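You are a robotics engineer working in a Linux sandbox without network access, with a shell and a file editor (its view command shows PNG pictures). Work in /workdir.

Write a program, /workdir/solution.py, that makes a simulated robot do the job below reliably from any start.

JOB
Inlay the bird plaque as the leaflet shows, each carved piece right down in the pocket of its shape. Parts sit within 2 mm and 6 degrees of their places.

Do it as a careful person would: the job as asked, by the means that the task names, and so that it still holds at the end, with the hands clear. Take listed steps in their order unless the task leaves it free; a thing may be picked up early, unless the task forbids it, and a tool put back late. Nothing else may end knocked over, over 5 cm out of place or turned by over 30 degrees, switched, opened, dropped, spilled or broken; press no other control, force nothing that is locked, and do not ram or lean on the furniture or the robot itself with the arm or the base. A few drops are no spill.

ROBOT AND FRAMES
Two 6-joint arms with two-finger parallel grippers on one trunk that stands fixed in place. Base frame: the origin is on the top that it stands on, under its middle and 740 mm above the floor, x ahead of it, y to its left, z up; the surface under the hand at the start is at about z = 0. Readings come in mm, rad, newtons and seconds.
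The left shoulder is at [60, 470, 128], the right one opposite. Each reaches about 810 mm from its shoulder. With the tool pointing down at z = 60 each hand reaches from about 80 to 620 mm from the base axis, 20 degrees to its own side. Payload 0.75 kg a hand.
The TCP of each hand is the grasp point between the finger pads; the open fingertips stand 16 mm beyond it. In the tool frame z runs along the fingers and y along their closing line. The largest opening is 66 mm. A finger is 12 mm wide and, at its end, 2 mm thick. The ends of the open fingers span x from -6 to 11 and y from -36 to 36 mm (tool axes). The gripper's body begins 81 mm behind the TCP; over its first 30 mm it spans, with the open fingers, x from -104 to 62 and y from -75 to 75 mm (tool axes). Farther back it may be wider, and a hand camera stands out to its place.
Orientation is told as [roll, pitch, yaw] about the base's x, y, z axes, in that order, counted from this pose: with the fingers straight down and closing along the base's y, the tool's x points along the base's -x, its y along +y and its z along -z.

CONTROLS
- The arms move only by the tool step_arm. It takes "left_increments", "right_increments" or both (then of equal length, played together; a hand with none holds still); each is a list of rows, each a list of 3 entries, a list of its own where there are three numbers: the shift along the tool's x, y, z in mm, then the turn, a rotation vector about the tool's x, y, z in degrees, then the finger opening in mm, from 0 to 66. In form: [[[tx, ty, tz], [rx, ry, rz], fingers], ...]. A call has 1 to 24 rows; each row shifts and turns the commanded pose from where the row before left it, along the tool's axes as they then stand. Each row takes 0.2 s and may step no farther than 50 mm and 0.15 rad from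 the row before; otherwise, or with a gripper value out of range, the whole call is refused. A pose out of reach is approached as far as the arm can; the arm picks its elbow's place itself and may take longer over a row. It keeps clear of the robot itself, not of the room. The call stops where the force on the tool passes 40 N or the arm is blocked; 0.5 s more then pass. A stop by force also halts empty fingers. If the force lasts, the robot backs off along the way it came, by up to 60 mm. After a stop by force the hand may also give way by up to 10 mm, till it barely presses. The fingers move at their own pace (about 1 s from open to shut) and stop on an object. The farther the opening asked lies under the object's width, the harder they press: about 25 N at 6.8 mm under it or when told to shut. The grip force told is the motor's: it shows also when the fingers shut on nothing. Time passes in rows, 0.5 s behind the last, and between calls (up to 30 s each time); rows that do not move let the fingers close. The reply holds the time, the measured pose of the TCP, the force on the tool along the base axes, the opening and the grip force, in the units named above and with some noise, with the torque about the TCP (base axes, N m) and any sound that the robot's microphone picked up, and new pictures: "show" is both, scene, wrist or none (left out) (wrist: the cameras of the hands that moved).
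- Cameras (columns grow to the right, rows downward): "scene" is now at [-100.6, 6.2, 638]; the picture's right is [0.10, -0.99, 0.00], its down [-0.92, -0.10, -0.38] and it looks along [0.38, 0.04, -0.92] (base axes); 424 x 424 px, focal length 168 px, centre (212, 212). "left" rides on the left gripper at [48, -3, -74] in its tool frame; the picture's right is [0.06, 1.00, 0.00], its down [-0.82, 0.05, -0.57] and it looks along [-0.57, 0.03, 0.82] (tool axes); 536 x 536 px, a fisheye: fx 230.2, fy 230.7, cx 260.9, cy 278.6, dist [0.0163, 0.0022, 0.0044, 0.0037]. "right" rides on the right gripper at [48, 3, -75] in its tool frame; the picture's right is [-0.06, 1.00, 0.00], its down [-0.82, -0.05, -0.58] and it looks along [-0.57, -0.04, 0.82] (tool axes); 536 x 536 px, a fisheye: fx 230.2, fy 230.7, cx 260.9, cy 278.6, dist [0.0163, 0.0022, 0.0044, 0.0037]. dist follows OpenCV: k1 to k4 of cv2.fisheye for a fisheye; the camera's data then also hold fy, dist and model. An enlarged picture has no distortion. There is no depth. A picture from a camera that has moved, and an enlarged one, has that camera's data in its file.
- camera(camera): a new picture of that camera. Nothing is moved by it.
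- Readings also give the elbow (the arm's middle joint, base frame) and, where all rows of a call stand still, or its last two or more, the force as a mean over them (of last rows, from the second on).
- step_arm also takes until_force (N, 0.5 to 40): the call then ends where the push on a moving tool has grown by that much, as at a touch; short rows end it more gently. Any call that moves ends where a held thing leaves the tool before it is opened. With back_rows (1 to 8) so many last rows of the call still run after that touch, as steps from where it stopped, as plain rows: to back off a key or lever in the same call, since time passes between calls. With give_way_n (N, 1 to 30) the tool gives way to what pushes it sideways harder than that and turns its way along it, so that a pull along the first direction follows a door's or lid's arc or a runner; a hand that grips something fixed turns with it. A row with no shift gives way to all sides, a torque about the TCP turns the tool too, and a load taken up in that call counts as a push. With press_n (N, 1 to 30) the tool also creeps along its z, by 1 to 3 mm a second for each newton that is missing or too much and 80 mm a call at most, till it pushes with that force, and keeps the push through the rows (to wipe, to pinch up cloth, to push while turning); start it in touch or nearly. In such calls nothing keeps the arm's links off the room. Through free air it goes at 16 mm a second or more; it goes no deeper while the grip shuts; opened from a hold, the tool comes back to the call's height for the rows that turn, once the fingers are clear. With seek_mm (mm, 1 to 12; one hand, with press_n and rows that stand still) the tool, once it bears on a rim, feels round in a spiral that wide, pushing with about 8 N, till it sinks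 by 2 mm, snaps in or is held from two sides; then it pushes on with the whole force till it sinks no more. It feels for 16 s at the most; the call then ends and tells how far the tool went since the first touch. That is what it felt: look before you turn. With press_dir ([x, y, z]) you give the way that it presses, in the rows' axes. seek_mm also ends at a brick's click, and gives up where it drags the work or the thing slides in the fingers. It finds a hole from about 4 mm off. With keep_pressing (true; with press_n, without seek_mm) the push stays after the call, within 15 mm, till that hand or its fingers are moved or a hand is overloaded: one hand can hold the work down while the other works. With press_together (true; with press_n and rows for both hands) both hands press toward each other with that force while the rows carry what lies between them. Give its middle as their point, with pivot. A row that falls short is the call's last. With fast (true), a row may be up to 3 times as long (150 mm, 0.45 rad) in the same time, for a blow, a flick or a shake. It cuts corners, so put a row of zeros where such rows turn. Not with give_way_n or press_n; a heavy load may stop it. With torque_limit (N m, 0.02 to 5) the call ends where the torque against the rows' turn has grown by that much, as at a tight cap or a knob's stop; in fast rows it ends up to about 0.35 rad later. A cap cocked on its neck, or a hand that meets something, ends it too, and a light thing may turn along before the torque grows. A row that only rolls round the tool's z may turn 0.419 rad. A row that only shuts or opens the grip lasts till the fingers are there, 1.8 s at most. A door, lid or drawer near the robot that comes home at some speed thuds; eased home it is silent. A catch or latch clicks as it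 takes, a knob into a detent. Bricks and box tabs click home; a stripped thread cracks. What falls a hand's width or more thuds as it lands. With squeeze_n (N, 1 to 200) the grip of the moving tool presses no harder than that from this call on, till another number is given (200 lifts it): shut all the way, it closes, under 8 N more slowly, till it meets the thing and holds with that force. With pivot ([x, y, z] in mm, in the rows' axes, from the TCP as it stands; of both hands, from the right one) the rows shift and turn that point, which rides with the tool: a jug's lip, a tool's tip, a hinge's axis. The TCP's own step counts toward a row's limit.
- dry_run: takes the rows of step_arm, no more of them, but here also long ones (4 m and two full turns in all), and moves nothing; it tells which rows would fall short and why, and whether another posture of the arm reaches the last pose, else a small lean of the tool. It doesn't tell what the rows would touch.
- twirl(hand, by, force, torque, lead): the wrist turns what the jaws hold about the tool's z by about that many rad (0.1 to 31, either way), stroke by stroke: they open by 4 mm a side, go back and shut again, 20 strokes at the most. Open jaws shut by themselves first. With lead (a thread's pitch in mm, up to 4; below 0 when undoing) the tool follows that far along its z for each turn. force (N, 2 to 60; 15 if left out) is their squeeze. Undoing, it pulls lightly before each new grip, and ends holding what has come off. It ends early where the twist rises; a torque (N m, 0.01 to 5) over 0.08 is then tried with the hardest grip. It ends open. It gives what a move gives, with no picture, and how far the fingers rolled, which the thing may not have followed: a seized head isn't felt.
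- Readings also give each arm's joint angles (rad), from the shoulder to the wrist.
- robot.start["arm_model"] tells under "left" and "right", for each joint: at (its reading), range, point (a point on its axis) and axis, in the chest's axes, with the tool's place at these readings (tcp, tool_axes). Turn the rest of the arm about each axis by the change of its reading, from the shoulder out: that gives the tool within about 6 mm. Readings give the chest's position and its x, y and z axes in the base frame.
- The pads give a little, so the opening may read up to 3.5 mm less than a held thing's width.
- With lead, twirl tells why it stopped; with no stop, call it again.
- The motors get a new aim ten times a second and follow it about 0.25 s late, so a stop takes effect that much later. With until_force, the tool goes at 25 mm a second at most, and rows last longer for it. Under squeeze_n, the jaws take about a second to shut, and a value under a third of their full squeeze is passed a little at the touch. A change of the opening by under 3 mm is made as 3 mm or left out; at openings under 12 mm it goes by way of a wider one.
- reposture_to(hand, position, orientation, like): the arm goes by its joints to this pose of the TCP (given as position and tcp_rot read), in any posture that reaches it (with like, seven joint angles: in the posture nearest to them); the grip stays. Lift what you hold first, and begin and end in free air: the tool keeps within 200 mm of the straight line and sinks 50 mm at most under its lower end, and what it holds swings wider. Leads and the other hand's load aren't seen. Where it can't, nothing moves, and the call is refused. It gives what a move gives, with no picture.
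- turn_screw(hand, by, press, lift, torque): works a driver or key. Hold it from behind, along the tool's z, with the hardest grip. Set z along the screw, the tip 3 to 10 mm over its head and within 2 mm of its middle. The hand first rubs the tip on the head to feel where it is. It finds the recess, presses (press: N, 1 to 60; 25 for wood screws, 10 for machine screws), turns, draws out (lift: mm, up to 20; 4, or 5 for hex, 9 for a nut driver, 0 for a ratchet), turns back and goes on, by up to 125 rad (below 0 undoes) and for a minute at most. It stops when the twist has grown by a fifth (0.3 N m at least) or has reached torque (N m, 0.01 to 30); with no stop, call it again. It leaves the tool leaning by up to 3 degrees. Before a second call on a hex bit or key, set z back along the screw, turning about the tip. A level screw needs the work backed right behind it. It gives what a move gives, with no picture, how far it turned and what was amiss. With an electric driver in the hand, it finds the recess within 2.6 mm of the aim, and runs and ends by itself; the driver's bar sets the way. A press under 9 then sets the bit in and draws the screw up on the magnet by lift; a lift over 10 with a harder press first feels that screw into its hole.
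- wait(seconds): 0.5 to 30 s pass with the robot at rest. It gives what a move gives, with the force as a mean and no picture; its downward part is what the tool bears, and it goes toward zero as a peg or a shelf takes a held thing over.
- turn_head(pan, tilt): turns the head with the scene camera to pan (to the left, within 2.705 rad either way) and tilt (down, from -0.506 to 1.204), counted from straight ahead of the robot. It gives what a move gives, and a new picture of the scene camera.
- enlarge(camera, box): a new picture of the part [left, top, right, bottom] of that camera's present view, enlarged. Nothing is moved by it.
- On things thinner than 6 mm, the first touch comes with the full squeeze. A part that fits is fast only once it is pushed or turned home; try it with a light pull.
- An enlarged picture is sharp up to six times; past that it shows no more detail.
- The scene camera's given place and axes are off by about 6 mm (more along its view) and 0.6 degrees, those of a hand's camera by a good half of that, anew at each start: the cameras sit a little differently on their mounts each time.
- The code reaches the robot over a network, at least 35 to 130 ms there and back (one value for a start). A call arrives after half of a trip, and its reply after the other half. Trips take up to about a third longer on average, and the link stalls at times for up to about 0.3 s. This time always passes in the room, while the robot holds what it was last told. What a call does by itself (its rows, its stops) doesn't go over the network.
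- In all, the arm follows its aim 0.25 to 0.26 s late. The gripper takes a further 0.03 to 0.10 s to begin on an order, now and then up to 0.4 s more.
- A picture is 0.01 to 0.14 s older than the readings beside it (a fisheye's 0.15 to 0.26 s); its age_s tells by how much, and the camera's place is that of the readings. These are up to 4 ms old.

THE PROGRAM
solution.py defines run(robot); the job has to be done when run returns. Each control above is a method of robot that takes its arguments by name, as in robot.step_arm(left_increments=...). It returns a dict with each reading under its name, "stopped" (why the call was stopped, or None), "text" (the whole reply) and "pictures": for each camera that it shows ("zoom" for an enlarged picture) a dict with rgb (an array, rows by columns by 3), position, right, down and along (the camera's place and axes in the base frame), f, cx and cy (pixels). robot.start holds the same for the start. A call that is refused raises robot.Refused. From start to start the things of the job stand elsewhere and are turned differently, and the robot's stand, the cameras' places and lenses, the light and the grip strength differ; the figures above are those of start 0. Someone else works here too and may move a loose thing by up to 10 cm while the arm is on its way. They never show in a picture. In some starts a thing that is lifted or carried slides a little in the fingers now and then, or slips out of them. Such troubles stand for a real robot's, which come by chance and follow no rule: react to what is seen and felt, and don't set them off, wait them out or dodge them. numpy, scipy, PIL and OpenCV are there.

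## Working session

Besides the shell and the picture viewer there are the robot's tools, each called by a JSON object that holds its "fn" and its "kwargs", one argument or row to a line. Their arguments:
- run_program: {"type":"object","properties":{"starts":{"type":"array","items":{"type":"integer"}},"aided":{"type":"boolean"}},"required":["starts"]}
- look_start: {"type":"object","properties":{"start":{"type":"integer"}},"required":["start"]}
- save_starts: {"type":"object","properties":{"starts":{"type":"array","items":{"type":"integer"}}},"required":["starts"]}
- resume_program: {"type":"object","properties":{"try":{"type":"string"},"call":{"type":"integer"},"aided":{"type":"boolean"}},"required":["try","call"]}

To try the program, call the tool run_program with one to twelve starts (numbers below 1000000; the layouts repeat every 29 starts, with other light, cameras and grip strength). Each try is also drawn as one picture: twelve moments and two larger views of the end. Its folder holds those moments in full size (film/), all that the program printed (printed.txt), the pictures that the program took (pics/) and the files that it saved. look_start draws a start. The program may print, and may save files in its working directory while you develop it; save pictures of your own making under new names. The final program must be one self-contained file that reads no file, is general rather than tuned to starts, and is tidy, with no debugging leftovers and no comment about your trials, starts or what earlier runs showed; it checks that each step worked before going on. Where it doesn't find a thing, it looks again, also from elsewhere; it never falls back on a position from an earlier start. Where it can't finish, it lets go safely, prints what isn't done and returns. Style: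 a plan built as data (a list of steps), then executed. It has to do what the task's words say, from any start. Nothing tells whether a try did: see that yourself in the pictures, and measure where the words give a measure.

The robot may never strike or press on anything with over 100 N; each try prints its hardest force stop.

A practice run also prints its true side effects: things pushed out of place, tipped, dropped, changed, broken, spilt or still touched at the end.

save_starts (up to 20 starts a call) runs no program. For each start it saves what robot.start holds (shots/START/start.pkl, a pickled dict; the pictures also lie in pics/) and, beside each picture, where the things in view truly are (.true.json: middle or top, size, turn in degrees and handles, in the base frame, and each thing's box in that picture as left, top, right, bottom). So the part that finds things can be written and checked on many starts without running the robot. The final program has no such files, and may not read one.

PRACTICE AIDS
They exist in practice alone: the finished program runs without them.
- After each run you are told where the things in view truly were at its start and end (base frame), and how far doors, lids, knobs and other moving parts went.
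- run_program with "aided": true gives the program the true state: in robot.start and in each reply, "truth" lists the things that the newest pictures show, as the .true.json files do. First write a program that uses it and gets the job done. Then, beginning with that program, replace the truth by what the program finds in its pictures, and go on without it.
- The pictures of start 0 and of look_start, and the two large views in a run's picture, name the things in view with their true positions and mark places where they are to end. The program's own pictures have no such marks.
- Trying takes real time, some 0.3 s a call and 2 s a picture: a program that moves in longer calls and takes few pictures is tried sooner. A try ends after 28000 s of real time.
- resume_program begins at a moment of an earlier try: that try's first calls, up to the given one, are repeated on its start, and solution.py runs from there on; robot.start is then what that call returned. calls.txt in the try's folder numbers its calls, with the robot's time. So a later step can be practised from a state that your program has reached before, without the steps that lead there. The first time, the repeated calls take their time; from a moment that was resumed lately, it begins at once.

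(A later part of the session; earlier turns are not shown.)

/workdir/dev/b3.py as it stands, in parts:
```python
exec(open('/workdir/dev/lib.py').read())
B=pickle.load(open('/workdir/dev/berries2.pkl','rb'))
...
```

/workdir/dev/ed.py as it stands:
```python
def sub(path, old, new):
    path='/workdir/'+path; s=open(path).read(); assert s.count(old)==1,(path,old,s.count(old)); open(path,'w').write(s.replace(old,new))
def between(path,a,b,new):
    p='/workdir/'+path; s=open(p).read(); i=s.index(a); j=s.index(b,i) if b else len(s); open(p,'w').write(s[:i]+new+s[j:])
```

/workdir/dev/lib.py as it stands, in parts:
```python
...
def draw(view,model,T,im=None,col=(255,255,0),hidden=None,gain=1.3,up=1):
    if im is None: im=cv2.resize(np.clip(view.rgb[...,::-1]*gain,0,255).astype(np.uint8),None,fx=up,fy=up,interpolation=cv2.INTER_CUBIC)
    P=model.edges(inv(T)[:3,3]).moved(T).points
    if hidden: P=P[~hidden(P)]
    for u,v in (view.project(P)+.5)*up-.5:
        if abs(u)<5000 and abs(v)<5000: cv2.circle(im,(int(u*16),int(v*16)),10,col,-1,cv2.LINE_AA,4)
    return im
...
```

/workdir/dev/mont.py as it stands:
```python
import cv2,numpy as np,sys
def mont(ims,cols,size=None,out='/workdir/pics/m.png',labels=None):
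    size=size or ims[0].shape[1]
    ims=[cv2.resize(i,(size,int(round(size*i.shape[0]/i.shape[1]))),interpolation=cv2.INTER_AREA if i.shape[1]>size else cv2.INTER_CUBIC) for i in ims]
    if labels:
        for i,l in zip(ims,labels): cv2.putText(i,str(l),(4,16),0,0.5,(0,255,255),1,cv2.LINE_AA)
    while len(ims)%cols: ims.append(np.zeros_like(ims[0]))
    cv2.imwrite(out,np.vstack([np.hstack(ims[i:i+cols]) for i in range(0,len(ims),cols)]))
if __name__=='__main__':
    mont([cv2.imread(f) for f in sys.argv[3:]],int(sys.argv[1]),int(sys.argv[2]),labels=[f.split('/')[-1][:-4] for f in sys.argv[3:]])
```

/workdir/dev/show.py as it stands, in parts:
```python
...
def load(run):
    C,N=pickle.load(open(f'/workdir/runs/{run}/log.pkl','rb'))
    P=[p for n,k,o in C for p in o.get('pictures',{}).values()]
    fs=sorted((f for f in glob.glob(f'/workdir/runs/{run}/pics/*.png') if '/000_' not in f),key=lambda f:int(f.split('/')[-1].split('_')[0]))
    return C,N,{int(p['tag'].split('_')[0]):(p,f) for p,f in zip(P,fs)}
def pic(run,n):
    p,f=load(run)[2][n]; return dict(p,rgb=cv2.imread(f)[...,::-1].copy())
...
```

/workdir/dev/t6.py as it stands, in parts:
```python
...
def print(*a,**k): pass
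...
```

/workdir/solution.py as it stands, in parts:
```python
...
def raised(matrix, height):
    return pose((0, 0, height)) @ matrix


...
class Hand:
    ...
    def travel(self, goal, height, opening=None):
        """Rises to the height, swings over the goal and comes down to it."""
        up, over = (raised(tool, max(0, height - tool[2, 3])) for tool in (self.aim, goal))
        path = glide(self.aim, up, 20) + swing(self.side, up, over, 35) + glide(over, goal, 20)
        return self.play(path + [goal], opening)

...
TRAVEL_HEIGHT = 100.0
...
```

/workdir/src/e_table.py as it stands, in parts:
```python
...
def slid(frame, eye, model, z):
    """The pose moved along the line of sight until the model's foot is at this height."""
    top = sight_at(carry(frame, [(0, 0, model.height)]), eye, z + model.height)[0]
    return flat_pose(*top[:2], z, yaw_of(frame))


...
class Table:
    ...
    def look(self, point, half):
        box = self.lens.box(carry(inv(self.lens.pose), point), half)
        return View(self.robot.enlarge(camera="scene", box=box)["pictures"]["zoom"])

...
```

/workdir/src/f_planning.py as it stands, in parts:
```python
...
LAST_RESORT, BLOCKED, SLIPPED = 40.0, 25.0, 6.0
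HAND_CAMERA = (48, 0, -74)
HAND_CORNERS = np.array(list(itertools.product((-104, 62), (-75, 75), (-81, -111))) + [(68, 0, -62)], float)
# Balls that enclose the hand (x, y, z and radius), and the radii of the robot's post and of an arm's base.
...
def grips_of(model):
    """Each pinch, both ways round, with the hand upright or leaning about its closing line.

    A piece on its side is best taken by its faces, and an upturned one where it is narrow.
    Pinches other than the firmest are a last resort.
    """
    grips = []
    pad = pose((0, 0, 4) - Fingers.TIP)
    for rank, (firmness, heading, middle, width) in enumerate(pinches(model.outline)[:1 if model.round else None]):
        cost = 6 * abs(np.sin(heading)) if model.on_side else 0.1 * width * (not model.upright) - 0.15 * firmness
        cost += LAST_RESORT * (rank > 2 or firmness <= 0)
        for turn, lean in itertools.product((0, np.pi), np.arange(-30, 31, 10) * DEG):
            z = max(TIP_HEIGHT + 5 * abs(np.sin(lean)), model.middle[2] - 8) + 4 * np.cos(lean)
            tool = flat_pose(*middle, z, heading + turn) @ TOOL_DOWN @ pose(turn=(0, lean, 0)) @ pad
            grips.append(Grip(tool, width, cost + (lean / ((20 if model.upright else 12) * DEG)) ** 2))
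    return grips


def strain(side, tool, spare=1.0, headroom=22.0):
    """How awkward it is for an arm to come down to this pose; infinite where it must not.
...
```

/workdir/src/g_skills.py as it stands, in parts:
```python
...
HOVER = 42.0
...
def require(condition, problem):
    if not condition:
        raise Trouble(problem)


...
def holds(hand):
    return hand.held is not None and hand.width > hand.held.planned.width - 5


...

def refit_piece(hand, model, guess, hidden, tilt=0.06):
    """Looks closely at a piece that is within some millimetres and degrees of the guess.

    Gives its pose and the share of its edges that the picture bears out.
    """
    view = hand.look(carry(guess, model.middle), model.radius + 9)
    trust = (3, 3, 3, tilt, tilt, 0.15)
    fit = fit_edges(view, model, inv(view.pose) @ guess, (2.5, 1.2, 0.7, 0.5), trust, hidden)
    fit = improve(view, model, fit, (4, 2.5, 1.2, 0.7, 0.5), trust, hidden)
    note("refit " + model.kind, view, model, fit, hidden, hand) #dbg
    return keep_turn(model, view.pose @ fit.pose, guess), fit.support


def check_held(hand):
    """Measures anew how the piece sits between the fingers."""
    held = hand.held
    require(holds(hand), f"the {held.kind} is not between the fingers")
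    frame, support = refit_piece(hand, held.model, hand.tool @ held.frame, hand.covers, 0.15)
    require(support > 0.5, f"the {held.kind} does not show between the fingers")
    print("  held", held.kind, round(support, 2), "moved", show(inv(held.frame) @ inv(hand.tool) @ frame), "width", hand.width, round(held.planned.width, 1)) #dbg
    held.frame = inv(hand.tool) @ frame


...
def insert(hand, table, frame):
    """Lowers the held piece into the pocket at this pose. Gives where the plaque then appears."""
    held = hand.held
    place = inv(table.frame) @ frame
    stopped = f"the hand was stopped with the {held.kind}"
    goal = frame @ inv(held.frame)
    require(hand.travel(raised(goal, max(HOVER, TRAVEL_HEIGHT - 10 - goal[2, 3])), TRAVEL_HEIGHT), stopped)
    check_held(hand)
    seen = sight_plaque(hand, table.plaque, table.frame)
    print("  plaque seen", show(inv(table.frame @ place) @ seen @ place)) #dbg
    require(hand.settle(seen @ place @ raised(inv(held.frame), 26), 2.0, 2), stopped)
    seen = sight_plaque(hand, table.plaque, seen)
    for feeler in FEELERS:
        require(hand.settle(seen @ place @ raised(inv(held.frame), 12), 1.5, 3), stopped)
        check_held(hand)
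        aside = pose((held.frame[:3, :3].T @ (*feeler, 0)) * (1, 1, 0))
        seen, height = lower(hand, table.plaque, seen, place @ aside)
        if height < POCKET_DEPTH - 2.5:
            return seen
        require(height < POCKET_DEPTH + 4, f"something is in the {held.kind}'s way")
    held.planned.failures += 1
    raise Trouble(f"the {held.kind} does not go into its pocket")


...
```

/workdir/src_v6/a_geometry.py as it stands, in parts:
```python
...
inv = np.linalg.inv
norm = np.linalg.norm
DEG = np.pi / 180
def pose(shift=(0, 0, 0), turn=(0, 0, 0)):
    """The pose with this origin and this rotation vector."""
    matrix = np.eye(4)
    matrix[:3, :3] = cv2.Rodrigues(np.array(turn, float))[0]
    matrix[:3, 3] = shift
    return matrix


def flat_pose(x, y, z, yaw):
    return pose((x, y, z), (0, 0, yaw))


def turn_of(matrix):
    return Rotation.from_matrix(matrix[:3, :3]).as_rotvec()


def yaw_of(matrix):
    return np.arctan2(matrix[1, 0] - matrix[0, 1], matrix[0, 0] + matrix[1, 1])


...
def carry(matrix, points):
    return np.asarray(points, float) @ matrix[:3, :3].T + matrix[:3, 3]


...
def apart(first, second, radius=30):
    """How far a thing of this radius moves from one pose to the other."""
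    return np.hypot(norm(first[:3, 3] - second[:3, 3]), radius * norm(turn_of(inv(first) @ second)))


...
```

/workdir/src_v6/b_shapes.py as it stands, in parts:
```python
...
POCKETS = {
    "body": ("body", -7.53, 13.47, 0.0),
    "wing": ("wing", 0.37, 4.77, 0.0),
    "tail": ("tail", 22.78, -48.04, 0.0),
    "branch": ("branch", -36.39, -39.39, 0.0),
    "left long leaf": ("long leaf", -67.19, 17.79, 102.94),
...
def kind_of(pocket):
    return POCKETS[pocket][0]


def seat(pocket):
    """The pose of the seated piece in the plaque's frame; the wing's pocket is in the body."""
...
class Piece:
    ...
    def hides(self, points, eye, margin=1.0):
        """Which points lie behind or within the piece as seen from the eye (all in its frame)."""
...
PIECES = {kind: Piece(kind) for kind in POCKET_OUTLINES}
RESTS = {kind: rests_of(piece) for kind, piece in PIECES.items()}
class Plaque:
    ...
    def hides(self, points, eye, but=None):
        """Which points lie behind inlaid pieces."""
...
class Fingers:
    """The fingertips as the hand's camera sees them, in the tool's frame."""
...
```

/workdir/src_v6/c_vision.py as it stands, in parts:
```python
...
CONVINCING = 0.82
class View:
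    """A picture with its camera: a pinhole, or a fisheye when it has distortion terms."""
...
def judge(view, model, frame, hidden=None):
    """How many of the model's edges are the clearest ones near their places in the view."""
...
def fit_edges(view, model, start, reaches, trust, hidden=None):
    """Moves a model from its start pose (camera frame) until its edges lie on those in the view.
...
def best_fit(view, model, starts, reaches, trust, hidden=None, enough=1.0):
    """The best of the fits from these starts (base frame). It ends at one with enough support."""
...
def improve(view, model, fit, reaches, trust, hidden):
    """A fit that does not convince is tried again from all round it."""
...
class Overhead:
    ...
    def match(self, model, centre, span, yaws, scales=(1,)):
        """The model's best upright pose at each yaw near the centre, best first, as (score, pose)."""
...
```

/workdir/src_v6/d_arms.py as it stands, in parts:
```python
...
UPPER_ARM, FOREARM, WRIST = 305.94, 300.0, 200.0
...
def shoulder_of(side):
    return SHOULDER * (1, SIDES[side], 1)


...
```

View /workdir/pics/m2.png

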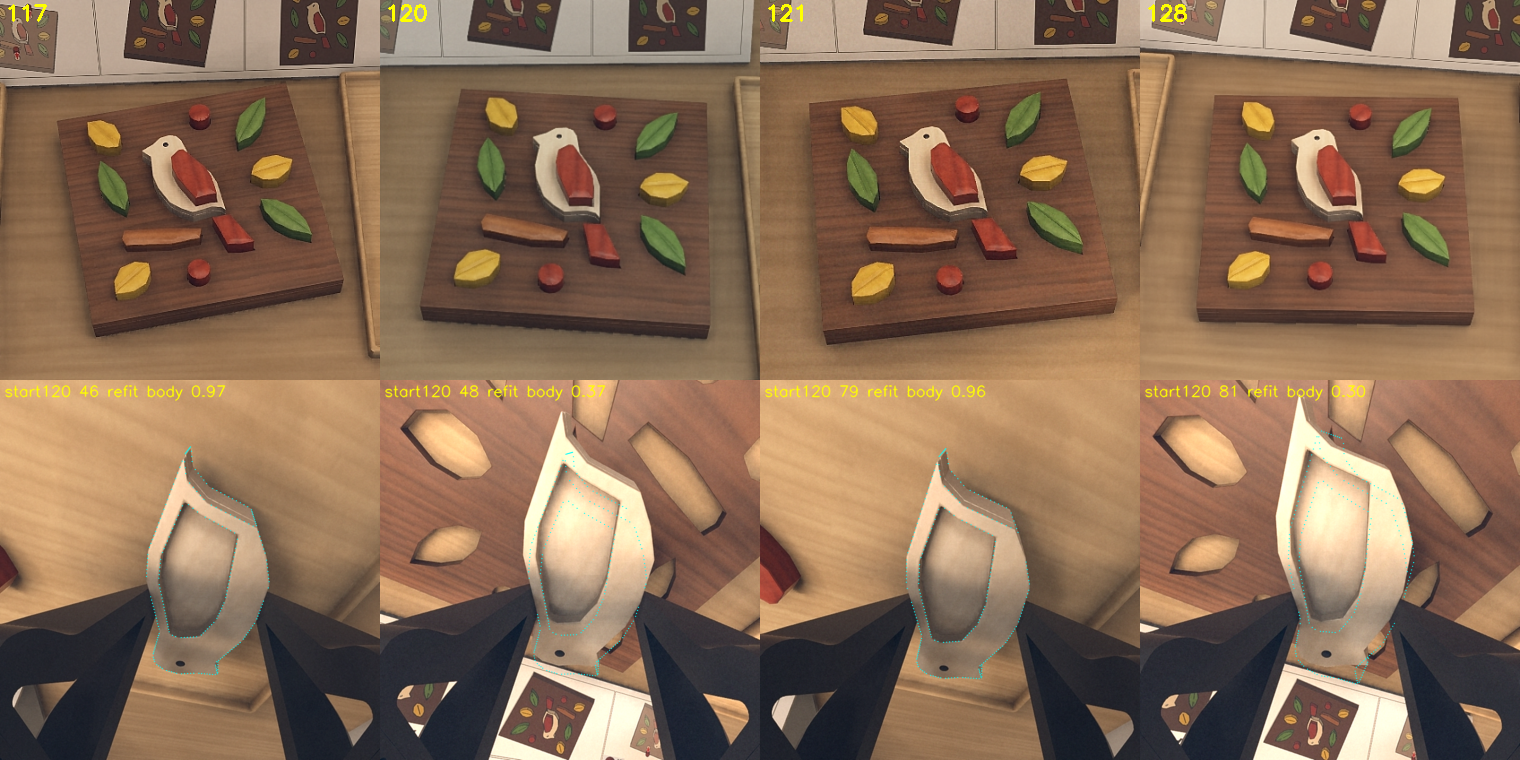

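```bash
cd /workdir && cat > /tmp/s.py <<'E'
import glob,re,numpy as np
rows=[]
for f in sorted(glob.glob('/workdir/runs/0[123]*/log.txt')):
    for l in open(f):
        m=re.match(r'#(\d+)\s+held (.*?) ([\d.]+) moved \[(.*?) \| (.*?)\] width ([\d.]+) ([\d.]+)',l)
        if m:
            t=np.array(m[4].split(),float); r=np.array(m[5].split(),float)
            if np.linalg.norm(t)>3.5 or np.linalg.norm(r)>8:
                if 'aided' not in f and int(f.split('/')[3][:3]) not in (27,28,29): rows.append((f.split('/')[3],m[1],m[2],m[3],t.round().tolist(),r.round().tolist()))
        if 'does not show between' in l and int(f.split('/')[3][:3]) not in (27,28,29): rows.append((f.split('/')[3],l.strip()))
for r in rows[-45:]: print(*r)
print(len(rows))
E
python3 /tmp/s.py; cat dev/lib.py | head -30
```

```text
014_start2 524 tail 0.83 [-1.0, 2.0, 2.0] [12.0, 4.0, -0.0]
014_start2 1013 branch 0.88 [5.0, -0.0, -2.0] [1.0, -1.0, 0.0]
014_start5 490 branch 0.86 [4.0, -0.0, -2.0] [0.0, -2.0, 0.0]
015_start38 172 branch 0.9 [4.0, -1.0, -1.0] [-2.0, -4.0, 0.0]
016_start49 580 short leaf 0.89 [-2.0, -1.0, 3.0] [-1.0, 1.0, 0.0]
016_start49 804 berry 0.72 [-3.0, -1.0, 2.0] [0.0, 1.0, 0.0]
016_start53 32 body 0.94 [2.0, -4.0, -0.0] [0.0, 0.0, 0.0]
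019_start20 287 long leaf 0.84 [4.0, 0.0, 1.0] [-1.0, -1.0, -0.0]
022_start4 555 short leaf 0.83 [-2.0, 1.0, -4.0] [1.0, 5.0, 0.0]
022_start6 286 tail 0.84 [-3.0, -0.0, 3.0] [1.0, -0.0, 1.0]
022_start6 761 berry 0.84 [-1.0, 0.0, 5.0] [-1.0, -5.0, -1.0]
023_start60 81 wing 0.93 [-5.0, -0.0, 0.0] [-0.0, 2.0, 4.0]
023_start62 518 berry 0.83 [0.0, 3.0, 1.0] [10.0, -2.0, 0.0]
023_start62 648 berry 0.88 [0.0, -5.0, 1.0] [-20.0, -1.0, 0.0]
023_start63 74 body 0.97 [1.0, 2.0, 1.0] [11.0, -2.0, -3.0]
023_start68 533 berry 0.8 [-3.0, -0.0, -0.0] [-0.0, 10.0, 0.0]
023_start68 547 berry 0.89 [1.0, 2.0, 1.0] [8.0, -6.0, 0.0]
024_start11 160 wing 0.76 [-3.0, 2.0, -1.0] [4.0, 3.0, -1.0]
024_start11 484 branch 0.81 [2.0, -0.0, -4.0] [-0.0, -6.0, 0.0]
024_start11 510 branch 0.7 [3.0, 2.0, -2.0] [4.0, 2.0, 1.0]
024_start11 1036 berry 0.75 [-3.0, -1.0, 0.0] [-1.0, 23.0, 0.0]
024_start11 1067 berry 0.89 [5.0, -2.0, 3.0] [-1.0, -5.0, -0.0]
024_start11 1091 berry 0.91 [-5.0, 1.0, -0.0] [-0.0, 27.0, -0.0]
024_start12 471 long leaf 0.75 [-3.0, 0.0, -6.0] [-1.0, 12.0, -0.0]
024_start12 595 long leaf 0.83 [-5.0, -1.0, -4.0] [0.0, 3.0, -0.0]
024_start12 626 long leaf 0.9 [2.0, -1.0, 5.0] [0.0, -5.0, -0.0]
024_start2 434 tail 0.71 [-3.0, -0.0, 5.0] [-0.0, 2.0, 0.0]
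024_start5 631 short leaf 0.82 [-3.0, -2.0, 2.0] [-4.0, 3.0, 2.0]
024_start8 256 branch 0.86 [-2.0, 1.0, -4.0] [5.0, 4.0, -0.0]
024_start8 564 short leaf 0.64 [-3.0, -0.0, 6.0] [-2.0, 7.0, -0.0]
024_start8 613 short leaf 0.79 [-2.0, -1.0, 1.0] [-0.0, 10.0, 0.0]
024_start8 772 berry 0.9 [-4.0, -0.0, 1.0] [2.0, 25.0, 1.0]
024_start8 844 berry 0.89 [-2.0, -1.0, -4.0] [2.0, 0.0, -1.0]
024_start9 77 body 0.82 [3.0, 7.0, 2.0] [10.0, -3.0, -3.0]
024_start9 296 branch 0.84 [-3.0, 0.0, 3.0] [-1.0, 3.0, -0.0]
024_start9 304 branch 0.9 [3.0, -1.0, -2.0] [-2.0, -3.0, 0.0]
024_start9 514 long leaf 0.77 [-1.0, -1.0, -5.0] [-1.0, 10.0, 0.0]
024_start9 747 short leaf 0.75 [1.0, -1.0, -1.0] [-2.0, -8.0, 0.0]
024_start9 871 berry 0.83 [-4.0, -0.0, 1.0] [1.0, 25.0, 1.0]
026_start111 406 short leaf 0.57 [3.0, 2.0, -2.0] [6.0, 1.0, 2.0]
026_start115 100 wing 0.89 [-5.0, -0.0, -0.0] [-0.0, 2.0, 4.0]
026_start115 465 long leaf 0.84 [-5.0, -0.0, 4.0] [-1.0, 25.0, 1.0]
026_start115 524 long leaf 0.71 [1.0, -1.0, -5.0] [-2.0, -8.0, -0.0]
030_start120 #48 Looking again: the body does not show between the fingers.
030_start120 #81 Looking again: the body does not show between the fingers.
48
import glob,pickle,sys,time
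for f in sorted(glob.glob('/workdir/src/[a-y]_*.py')): exec(compile(open(f).read(),f,'exec'))
sys.path.insert(0,'/workdir/dev')
from mont import mont
np.set_printoptions(precision=2,suppress=True,linewidth=220)
def draw(view,model,T,im=None,col=(255,255,0),hidden=None,gain=1.3,up=1):
    if im is None: im=cv2.resize(np.clip(view.rgb[...,::-1]*gain,0,255).astype(np.uint8),None,fx=up,fy=up,interpolation=cv2.INTER_CUBIC)
    P=model.edges(inv(T)[:3,3]).moved(T).points
    if hidden: P=P[~hidden(P)]
    for u,v in (view.project(P)+.5)*up-.5:
        if abs(u)<5000 and abs(v)<5000: cv2.circle(im,(int(u*16),int(v*16)),10,col,-1,cv2.LINE_AA,4)
    return im
def note(*a,**k): pass
def peek(hand): pass
```

```bash
cd /workdir && cat > dev/t8.py <<'E'
import sys; sys.path.insert(0,'/workdir/dev')
exec(open('/workdir/dev/lib.py').read())
import show as SH, types
def slides(tool, frame):
    pads=pose(Fingers.TIP-(0,0,4))
    return [tool @ pads @ pose((x,0,0),(0,t*DEG,0)) @ inv(pads) @ frame for t in (0,13,-13,26,-26) for x in (0,6,-6)]
ims=[];labs=[]
for d in sorted(glob.glob('/workdir/runs/0[23]*/log.pkl')):
    run=d.split('/')[3]
    if run[:3] not in sys.argv[1:]: continue
    try: C,N,_=SH.load(run)
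    except Exception as e: continue
    for n in N:
        h=n['hand']
        if not(n['what'].startswith('refit') and h and h['held'] and n['support']<0.78): continue
        kind,frame=h['held']; k=int(n['tag'].split('_')[0])
        view=View(SH.pic(run,k)); view.pose=n['cam']; tool=view.pose@inv(h['camera'])
        hidden=lambda P: Fingers(h['width']).hides(carry(h['camera'],P),h['camera'][:3,3])
        model=max(RESTS[kind],key=lambda m:-abs(judge(view,m,n['pose'],hidden).count-n['count'])+0.1*m.upright)
        t=time.time()
        f=best_fit(view,model,slides(tool,frame),(4,2.5,1.2,0.7,0.5),(3,3,3,.15,.15,.15),hidden,CONVINCING)
        off=inv(tool)@view.pose@f.pose@inv(frame); p=Fingers.TIP-(0,0,4)
        print(run,k,kind,RESTS[kind].index(model),'%.2f -> %.2f'%(n['support'],f.support),(carry(off,p)-p).round(),(turn_of(off)/DEG).round(),'%.1fs'%(time.time()-t))
        if f.support>n['support']+0.05: ims.append(draw(view,model,f.pose,hidden=hidden,up=2)); labs.append(f'{run} {k}')
    SH.load.cache_clear()
if ims: mont(ims[:12],4,380,labels=labs[:12])
E
python3 dev/t8.py 023 026 029 030 | tail -50
```

```text
029_start19 499 long leaf 2 0.78 -> 0.79 [ 1.  1. -0.] [ 0. -1. -1.] 0.4s
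029_start19 616 long leaf 0 0.75 -> 0.78 [ 0.  0. -0.] [0. 0. 0.] 0.4s
029_start19 754 short leaf 0 0.77 -> 0.77 [0. 0. 0.] [-0.  0. -0.] 0.4s
029_start19 795 short leaf 3 0.73 -> 0.75 [-1. -1.  1.] [ 1. -8.  0.] 0.3s
029_start19 852 short leaf 5 0.75 -> 0.73 [ 1. -1. -1.] [ 2. -9.  1.] 0.4s
029_start19 947 berry 0 0.75 -> 0.80 [ 1. -0. -1.] [-0. -2.  1.] 0.3s
029_start19 995 berry 0 0.69 -> 0.59 [ 1. -0. -2.] [ 2.  4. -4.] 0.3s
029_start22 711 short leaf 0 0.76 -> 0.79 [ 0. -0.  0.] [-1.  0.  0.] 0.4s
029_start25 85 wing 0 0.78 -> 0.80 [ 0. -0.  0.] [-0. -0.  0.] 0.4s
029_start25 547 short leaf 0 0.76 -> 0.76 [-0.  0. -0.] [-1.  0. -0.] 0.4s
029_start25 572 short leaf 4 0.77 -> 0.79 [-0.  1.  1.] [-2. -4. -0.] 0.4s
029_start28 226 branch 0 0.73 -> 0.73 [-0. -0.  1.] [ 0. -0.  0.] 0.5s
029_start28 232 branch 0 0.75 -> 0.75 [ 6. -0. -2.] [ 4. -8.  1.] 0.4s
029_start28 426 short leaf 0 0.78 -> 0.79 [-0.  0. -0.] [ 0. -0. -1.] 0.4s
029_start7 237 branch 0 0.77 -> 0.79 [-0. -0.  1.] [-0. -1.  0.] 0.4s
029_start7 369 long leaf 0 0.61 -> 0.62 [-1.  0.  1.] [-1. -2.  0.] 0.4s
030_start117 339 short leaf 0 0.77 -> 0.77 [0. 0. 0.] [ 1. -0.  0.] 0.7s
030_start117 421 short leaf 0 0.76 -> 0.76 [-0. -0.  1.] [ 0. -1. -0.] 0.9s
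030_start117 489 berry 0 0.72 -> 0.74 [-0. -0. -0.] [-0.  0. -0.] 0.4s
030_start118 233 long leaf 0 0.74 -> 0.80 [ 0. -0.  0.] [ 0. -1. -0.] 0.4s
030_start118 235 long leaf 0 0.75 -> 0.75 [0. 0. 0.] [ 0.  0. -0.] 0.5s
030_start118 376 short leaf 0 0.73 -> 0.73 [ 0. -0. -0.] [-1.  0.  0.] 0.9s
030_start119 319 long leaf 0 0.76 -> 0.89 [ 0.  0. -0.] [ 0.  0. -0.] 0.1s
030_start120 48 body 0 0.37 -> 0.95 [ 9. -0. -1.] [-1. -3. -0.] 0.1s
030_start120 81 body 0 0.30 -> 0.34 [ 6.  1. -1.] [ -8. -15.  -2.] 0.5s
030_start120 280 long leaf 0 0.74 -> 0.79 [-1. -0.  0.] [-1. -1.  0.] 0.4s
030_start120 404 short leaf 0 0.72 -> 0.74 [ 0.  0. -1.] [ 1.  1. -1.] 0.4s
030_start120 475 short leaf 0 0.77 -> 0.74 [ 0.  0. -0.] [1. 0. 0.] 0.6s
030_start121 157 branch 0 0.77 -> 0.76 [-2. -0. -1.] [ 2.  3. -0.] 0.4s
030_start121 219 long leaf 0 0.70 -> 0.74 [ 0. -0. -1.] [-1.  1.  0.] 0.4s
030_start121 354 short leaf 0 0.73 -> 0.73 [ 0. -0.  0.] [ 0. -0. -0.] 0.5s
030_start121 356 short leaf 0 0.75 -> 0.76 [0. 0. 0.] [ 1. -0. -0.] 0.4s
030_start121 364 short leaf 0 0.72 -> 0.71 [ 0. -0. -0.] [-1. -2.  1.] 0.4s
030_start121 434 short leaf 0 0.77 -> 0.77 [0. 0. 0.] [-0.  0. -0.] 0.4s
030_start121 441 short leaf 0 0.77 -> 0.77 [ 0.  0. -0.] [-0.  0. -0.] 0.8s
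030_start121 535 berry 0 0.75 -> 0.78 [ 0. -0. -0.] [-0. -0.  1.] 0.3s
030_start122 360 short leaf 0 0.75 -> 0.74 [ 0. -0. -0.] [-2.  0. -0.] 0.6s
030_start122 431 short leaf 0 0.73 -> 0.73 [ 0. -0.  0.] [ 0. -1. -0.] 0.5s
030_start123 502 berry 0 0.71 -> 0.69 [-0. -0.  0.] [ 0.  0. -1.] 0.4s
030_start123 509 berry 0 0.77 -> 0.73 [ 0.  0. -0.] [-1.  0. -1.] 0.3s
030_start125 475 short leaf 0 0.55 -> 0.55 [ 0.  0. -0.] [-2. -0.  1.] 0.5s
030_start126 174 tail 0 0.75 -> 0.76 [ 0.  0. -0.] [ 0.  0. -1.] 0.3s
030_start126 180 tail 0 0.77 -> 0.73 [-0.  0.  0.] [-1. -0. -0.] 0.4s
030_start127 195 long leaf 0 0.78 -> 0.80 [ 0. -0. -0.] [-0.  0.  0.] 0.4s
030_start127 299 short leaf 0 0.71 -> 0.71 [-0.  0.  0.] [ 1. -1.  1.] 0.4s
030_start127 301 short leaf 0 0.72 -> 0.72 [ 0. -0. -0.] [-1. -2.  1.] 0.4s
030_start127 370 short leaf 0 0.72 -> 0.72 [-0.  0. -0.] [0. 2. 0.] 0.4s
030_start128 323 short leaf 0 0.77 -> 0.79 [0. 0. 0.] [ 0.  0. -0.] 0.5s
030_start128 442 berry 0 0.74 -> 0.70 [ 0.  0. -0.] [-2. -0. -5.] 0.3s
030_start128 449 berry 0 0.73 -> 0.80 [ 0.  0. -0.] [-1.  0. -4.] 0.3s
```

```bash
cd /workdir && sed -i 's/for t in (0,13,-13,26,-26) for x in (0,6,-6)/for t in (0,15,-15) for x in (7,-7,14,-14)/; s/n\[.support.\]<0.78/n["support"]<0.68/' dev/t8.py && python3 dev/t8.py 023 024 026 027 028 029 030 | awk '{for(i=1;i<=NF;i++) if($i=="->") {if($(i+1)-$(i-1)>0.04||$(i-1)<0.5) print; n++}} END{print n}' | tail -40
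```

```text
029_start10 1030 berry 0 0.45 -> 0.41 [ 7. -0. -0.] [ -1. -14.  -0.] 0.2s
030_start120 48 body 0 0.37 -> 0.95 [ 9. -0. -1.] [-1. -3. -0.] 0.0s
030_start120 81 body 0 0.30 -> 0.95 [12.  0. -1.] [-0. -5. -4.] 0.1s
28
```

View /workdir/pics/m.png

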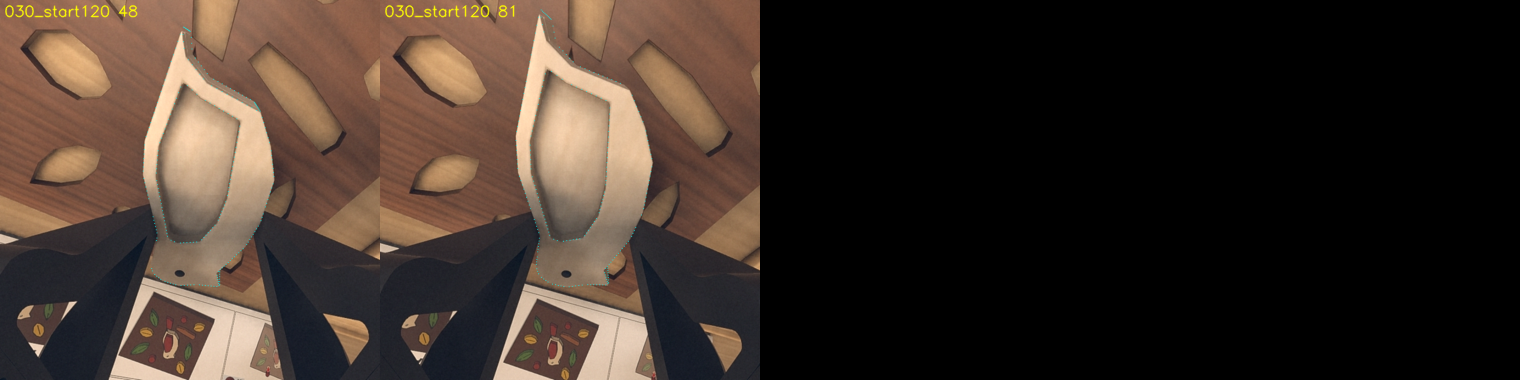

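```bash
cd /workdir && python3 - <<'E'
import sys; sys.path.insert(0,'dev')
from ed import sub
sub('src/g_skills.py','''def refit_piece(hand, model, guess, hidden, tilt=0.06):
    """Looks closely at a piece that is within some millimetres and degrees of the guess.

    Gives its pose and the share of its edges that the picture bears out.
    """
    view = hand.look(carry(guess, model.middle), model.radius + 9)
    trust = (3, 3, 3, tilt, tilt, 0.15)
    fit = fit_edges(view, model, inv(view.pose) @ guess, (2.5, 1.2, 0.7, 0.5), trust, hidden)
    fit = improve(view, model, fit, (4, 2.5, 1.2, 0.7, 0.5), trust, hidden)
''','''def refit_piece(hand, model, guess, hidden, tilt=0.06, others=()):
    """Looks closely at a piece that is within some millimetres and degrees of the guess, or else of the others.

    Gives its pose and the share of its edges that the picture bears out.
    """
    view = hand.look(carry(guess, model.middle), model.radius + 9)
    reaches, trust = (4, 2.5, 1.2, 0.7, 0.5), (3, 3, 3, tilt, tilt, 0.15)
    fit = fit_edges(view, model, inv(view.pose) @ guess, reaches[1:], trust, hidden)
    fit = improve(view, model, fit, reaches, trust, hidden)
    if others and fit.support < 0.68:
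        other = best_fit(view, model, others, reaches, trust, hidden, CONVINCING)
        fit = other if other.support > fit.support + 0.1 else fit
''')
sub('src/g_skills.py','''    """Measures anew how the piece sits between the fingers."""
    held = hand.held
    require(holds(hand), f"the {held.kind} is not between the fingers")
    frame, support = refit_piece(hand, held.model, hand.tool @ held.frame, hand.covers, 0.15)
''','''    """Measures anew how the piece sits between the fingers; it may have slid along the pads or swung."""
    held = hand.held
    require(holds(hand), f"the {held.kind} is not between the fingers")
    slides = [hand.tool @ pose(PAD + (x, 0, 0), (0, angle * DEG, 0)) @ pose(-PAD) @ held.frame
              for angle in (0, 15, -15) for x in (7, -7, 14, -14)]
    frame, support = refit_piece(hand, held.model, hand.tool @ held.frame, hand.covers, 0.15, slides)
''')
sub('src/f_planning.py','''    pad = pose((0, 0, 4) - Fingers.TIP)
''','')
sub('src/f_planning.py','pose(turn=(0, lean, 0)) @ pad','pose(turn=(0, lean, 0)) @ pose(-PAD)')
sub('src/f_planning.py','HAND_CAMERA = (48, 0, -74)\n','PAD = Fingers.TIP - (0, 0, 4)\nHAND_CAMERA = (48, 0, -74)\n')
E
cat > /tmp/r.py <<'E'
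exec(open('/workdir/dev/lib.py').read())
tot=bad=0
for d in sorted(glob.glob('/workdir/runs/0[23]*/log.pkl')):
    run=d.split('/')[3]
    if run[:3] not in ('023','026','030'): continue
    C,N=pickle.load(open(d,'rb')); last=None
    for a,n in zip(N,N[1:]):
        h=n['hand']
        if not(n['what']=='plaque' and h and h['held'] and a['what'].startswith('refit')): continue
        tool=n['cam']@inv(h['camera']); P=n['cam']@n['pose']; piece=tool@h['held'][1]
        name=min((k for k in POCKETS if kind_of(k)==h['held'][0]),key=lambda k:apart(P@seat(k),piece,0))
        g=P@seat(name)
        if piece[2,3]-g[2,3]<30: continue
        g=slid(g,g[:3,3]+(0,0,500),PIECES[kind_of(name)],seat(name)[2,3])
        if kind_of(name)=='berry': g=flat_pose(*g[:3,3],yaw_of(piece))
        tot+=1; t=g@inv(h['held'][1])
        if strain(h['side'],t,0)==np.inf: bad+=1; print(run,n['tag'],name,[s for s in (-.3,-.6,-1) if strain(h['side'],t,s)<np.inf], norm(t[:3,3]-WRIST*t[:3,2]-shoulder_of(h['side'])).round())
print(tot,bad)
E
python3 /tmp/r.py
```

```text
334 0
```

```bash
cd /workdir && python3 - <<'E'
import sys; sys.path.insert(0,'dev')
from ed import sub
sub('src/g_skills.py','''    goal = frame @ inv(held.frame)
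    require(hand.travel(raised(goal, max(HOVER, TRAVEL_HEIGHT - 10 - goal[2, 3])), TRAVEL_HEIGHT), stopped)
    check_held(hand)
''','''
    def check_grip():
        check_held(hand)
        require(strain(hand.side, frame @ inv(held.frame), spare=0) < np.inf, f"the {held.kind} has slid too far")

    goal = frame @ inv(held.frame)
    require(hand.travel(raised(goal, max(HOVER, TRAVEL_HEIGHT - 10 - goal[2, 3])), TRAVEL_HEIGHT), stopped)
    check_grip()
''')
sub('src/g_skills.py','''1.5, 3), stopped)
        check_held(hand)
''','''1.5, 3), stopped)
        check_grip()
''')
E
dev/final.sh; awk 'length>120{print FILENAME": "FNR": "length}' solution.py; grep -n 'print(\|open(\|import ' solution.py; python3 -c "import solution; print(len(solution.PLAN))"; cp solution.py final_v2.py; rm -rf src_v7; cp -r src src_v7
```

```text
1875 solution.py
7:import contextlib
8:import functools
9:import itertools
10:from collections import Counter
11:from dataclasses import dataclass
13:import cv2
14:import numpy as np
15:from numpy.lib.stride_tricks import sliding_window_view
16:from scipy.ndimage import map_coordinates, maximum_filter
17:from scipy.optimize import least_squares
18:from scipy.spatial import ConvexHull
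19:from scipy.spatial.transform import Rotation
842:                print(f"The {self.side} hand fell short: {reply['stopped'] or 'out of reach'}.")
984:def footprint(frame, model):
1028:        return all(depth_inside(footprint(*known), middle)[0] < -3 for known in self.lookalikes(piece.kind))
1093:        grounds = [(footprint(tray, Tray), TRAY_FLOOR) for tray in self.trays]
1095:            grounds.append((footprint(self.frame, Plaque), PLAQUE_HEIGHT))
1096:            grounds += [(footprint(self.frame @ frame, PIECES[kind_of(pocket)]),
1115:        rim = along_sides(footprint(pose(shift) @ frame, model), 3)[0]
1120:        return depth_inside(footprint(self.frame, Plaque), frame[None, :2, 3])[0] > -margin
1142:                room[low] = np.minimum(room[low], -depth_inside(footprint(frame, model), points[low]))
1144:            to_rim = np.abs(depth_inside(footprint(tray, Tray), points) - 2.5) - 3
1790:            gap = -depth_inside(footprint(goal, PIECES[kind]), footprint(piece.frame, piece.model)).max()
1869:                print(f"Looking again: {trouble}.")
1875:    print("Not done: " + ", ".join(missing) if missing else "Done: every piece is inlaid.")
27
```

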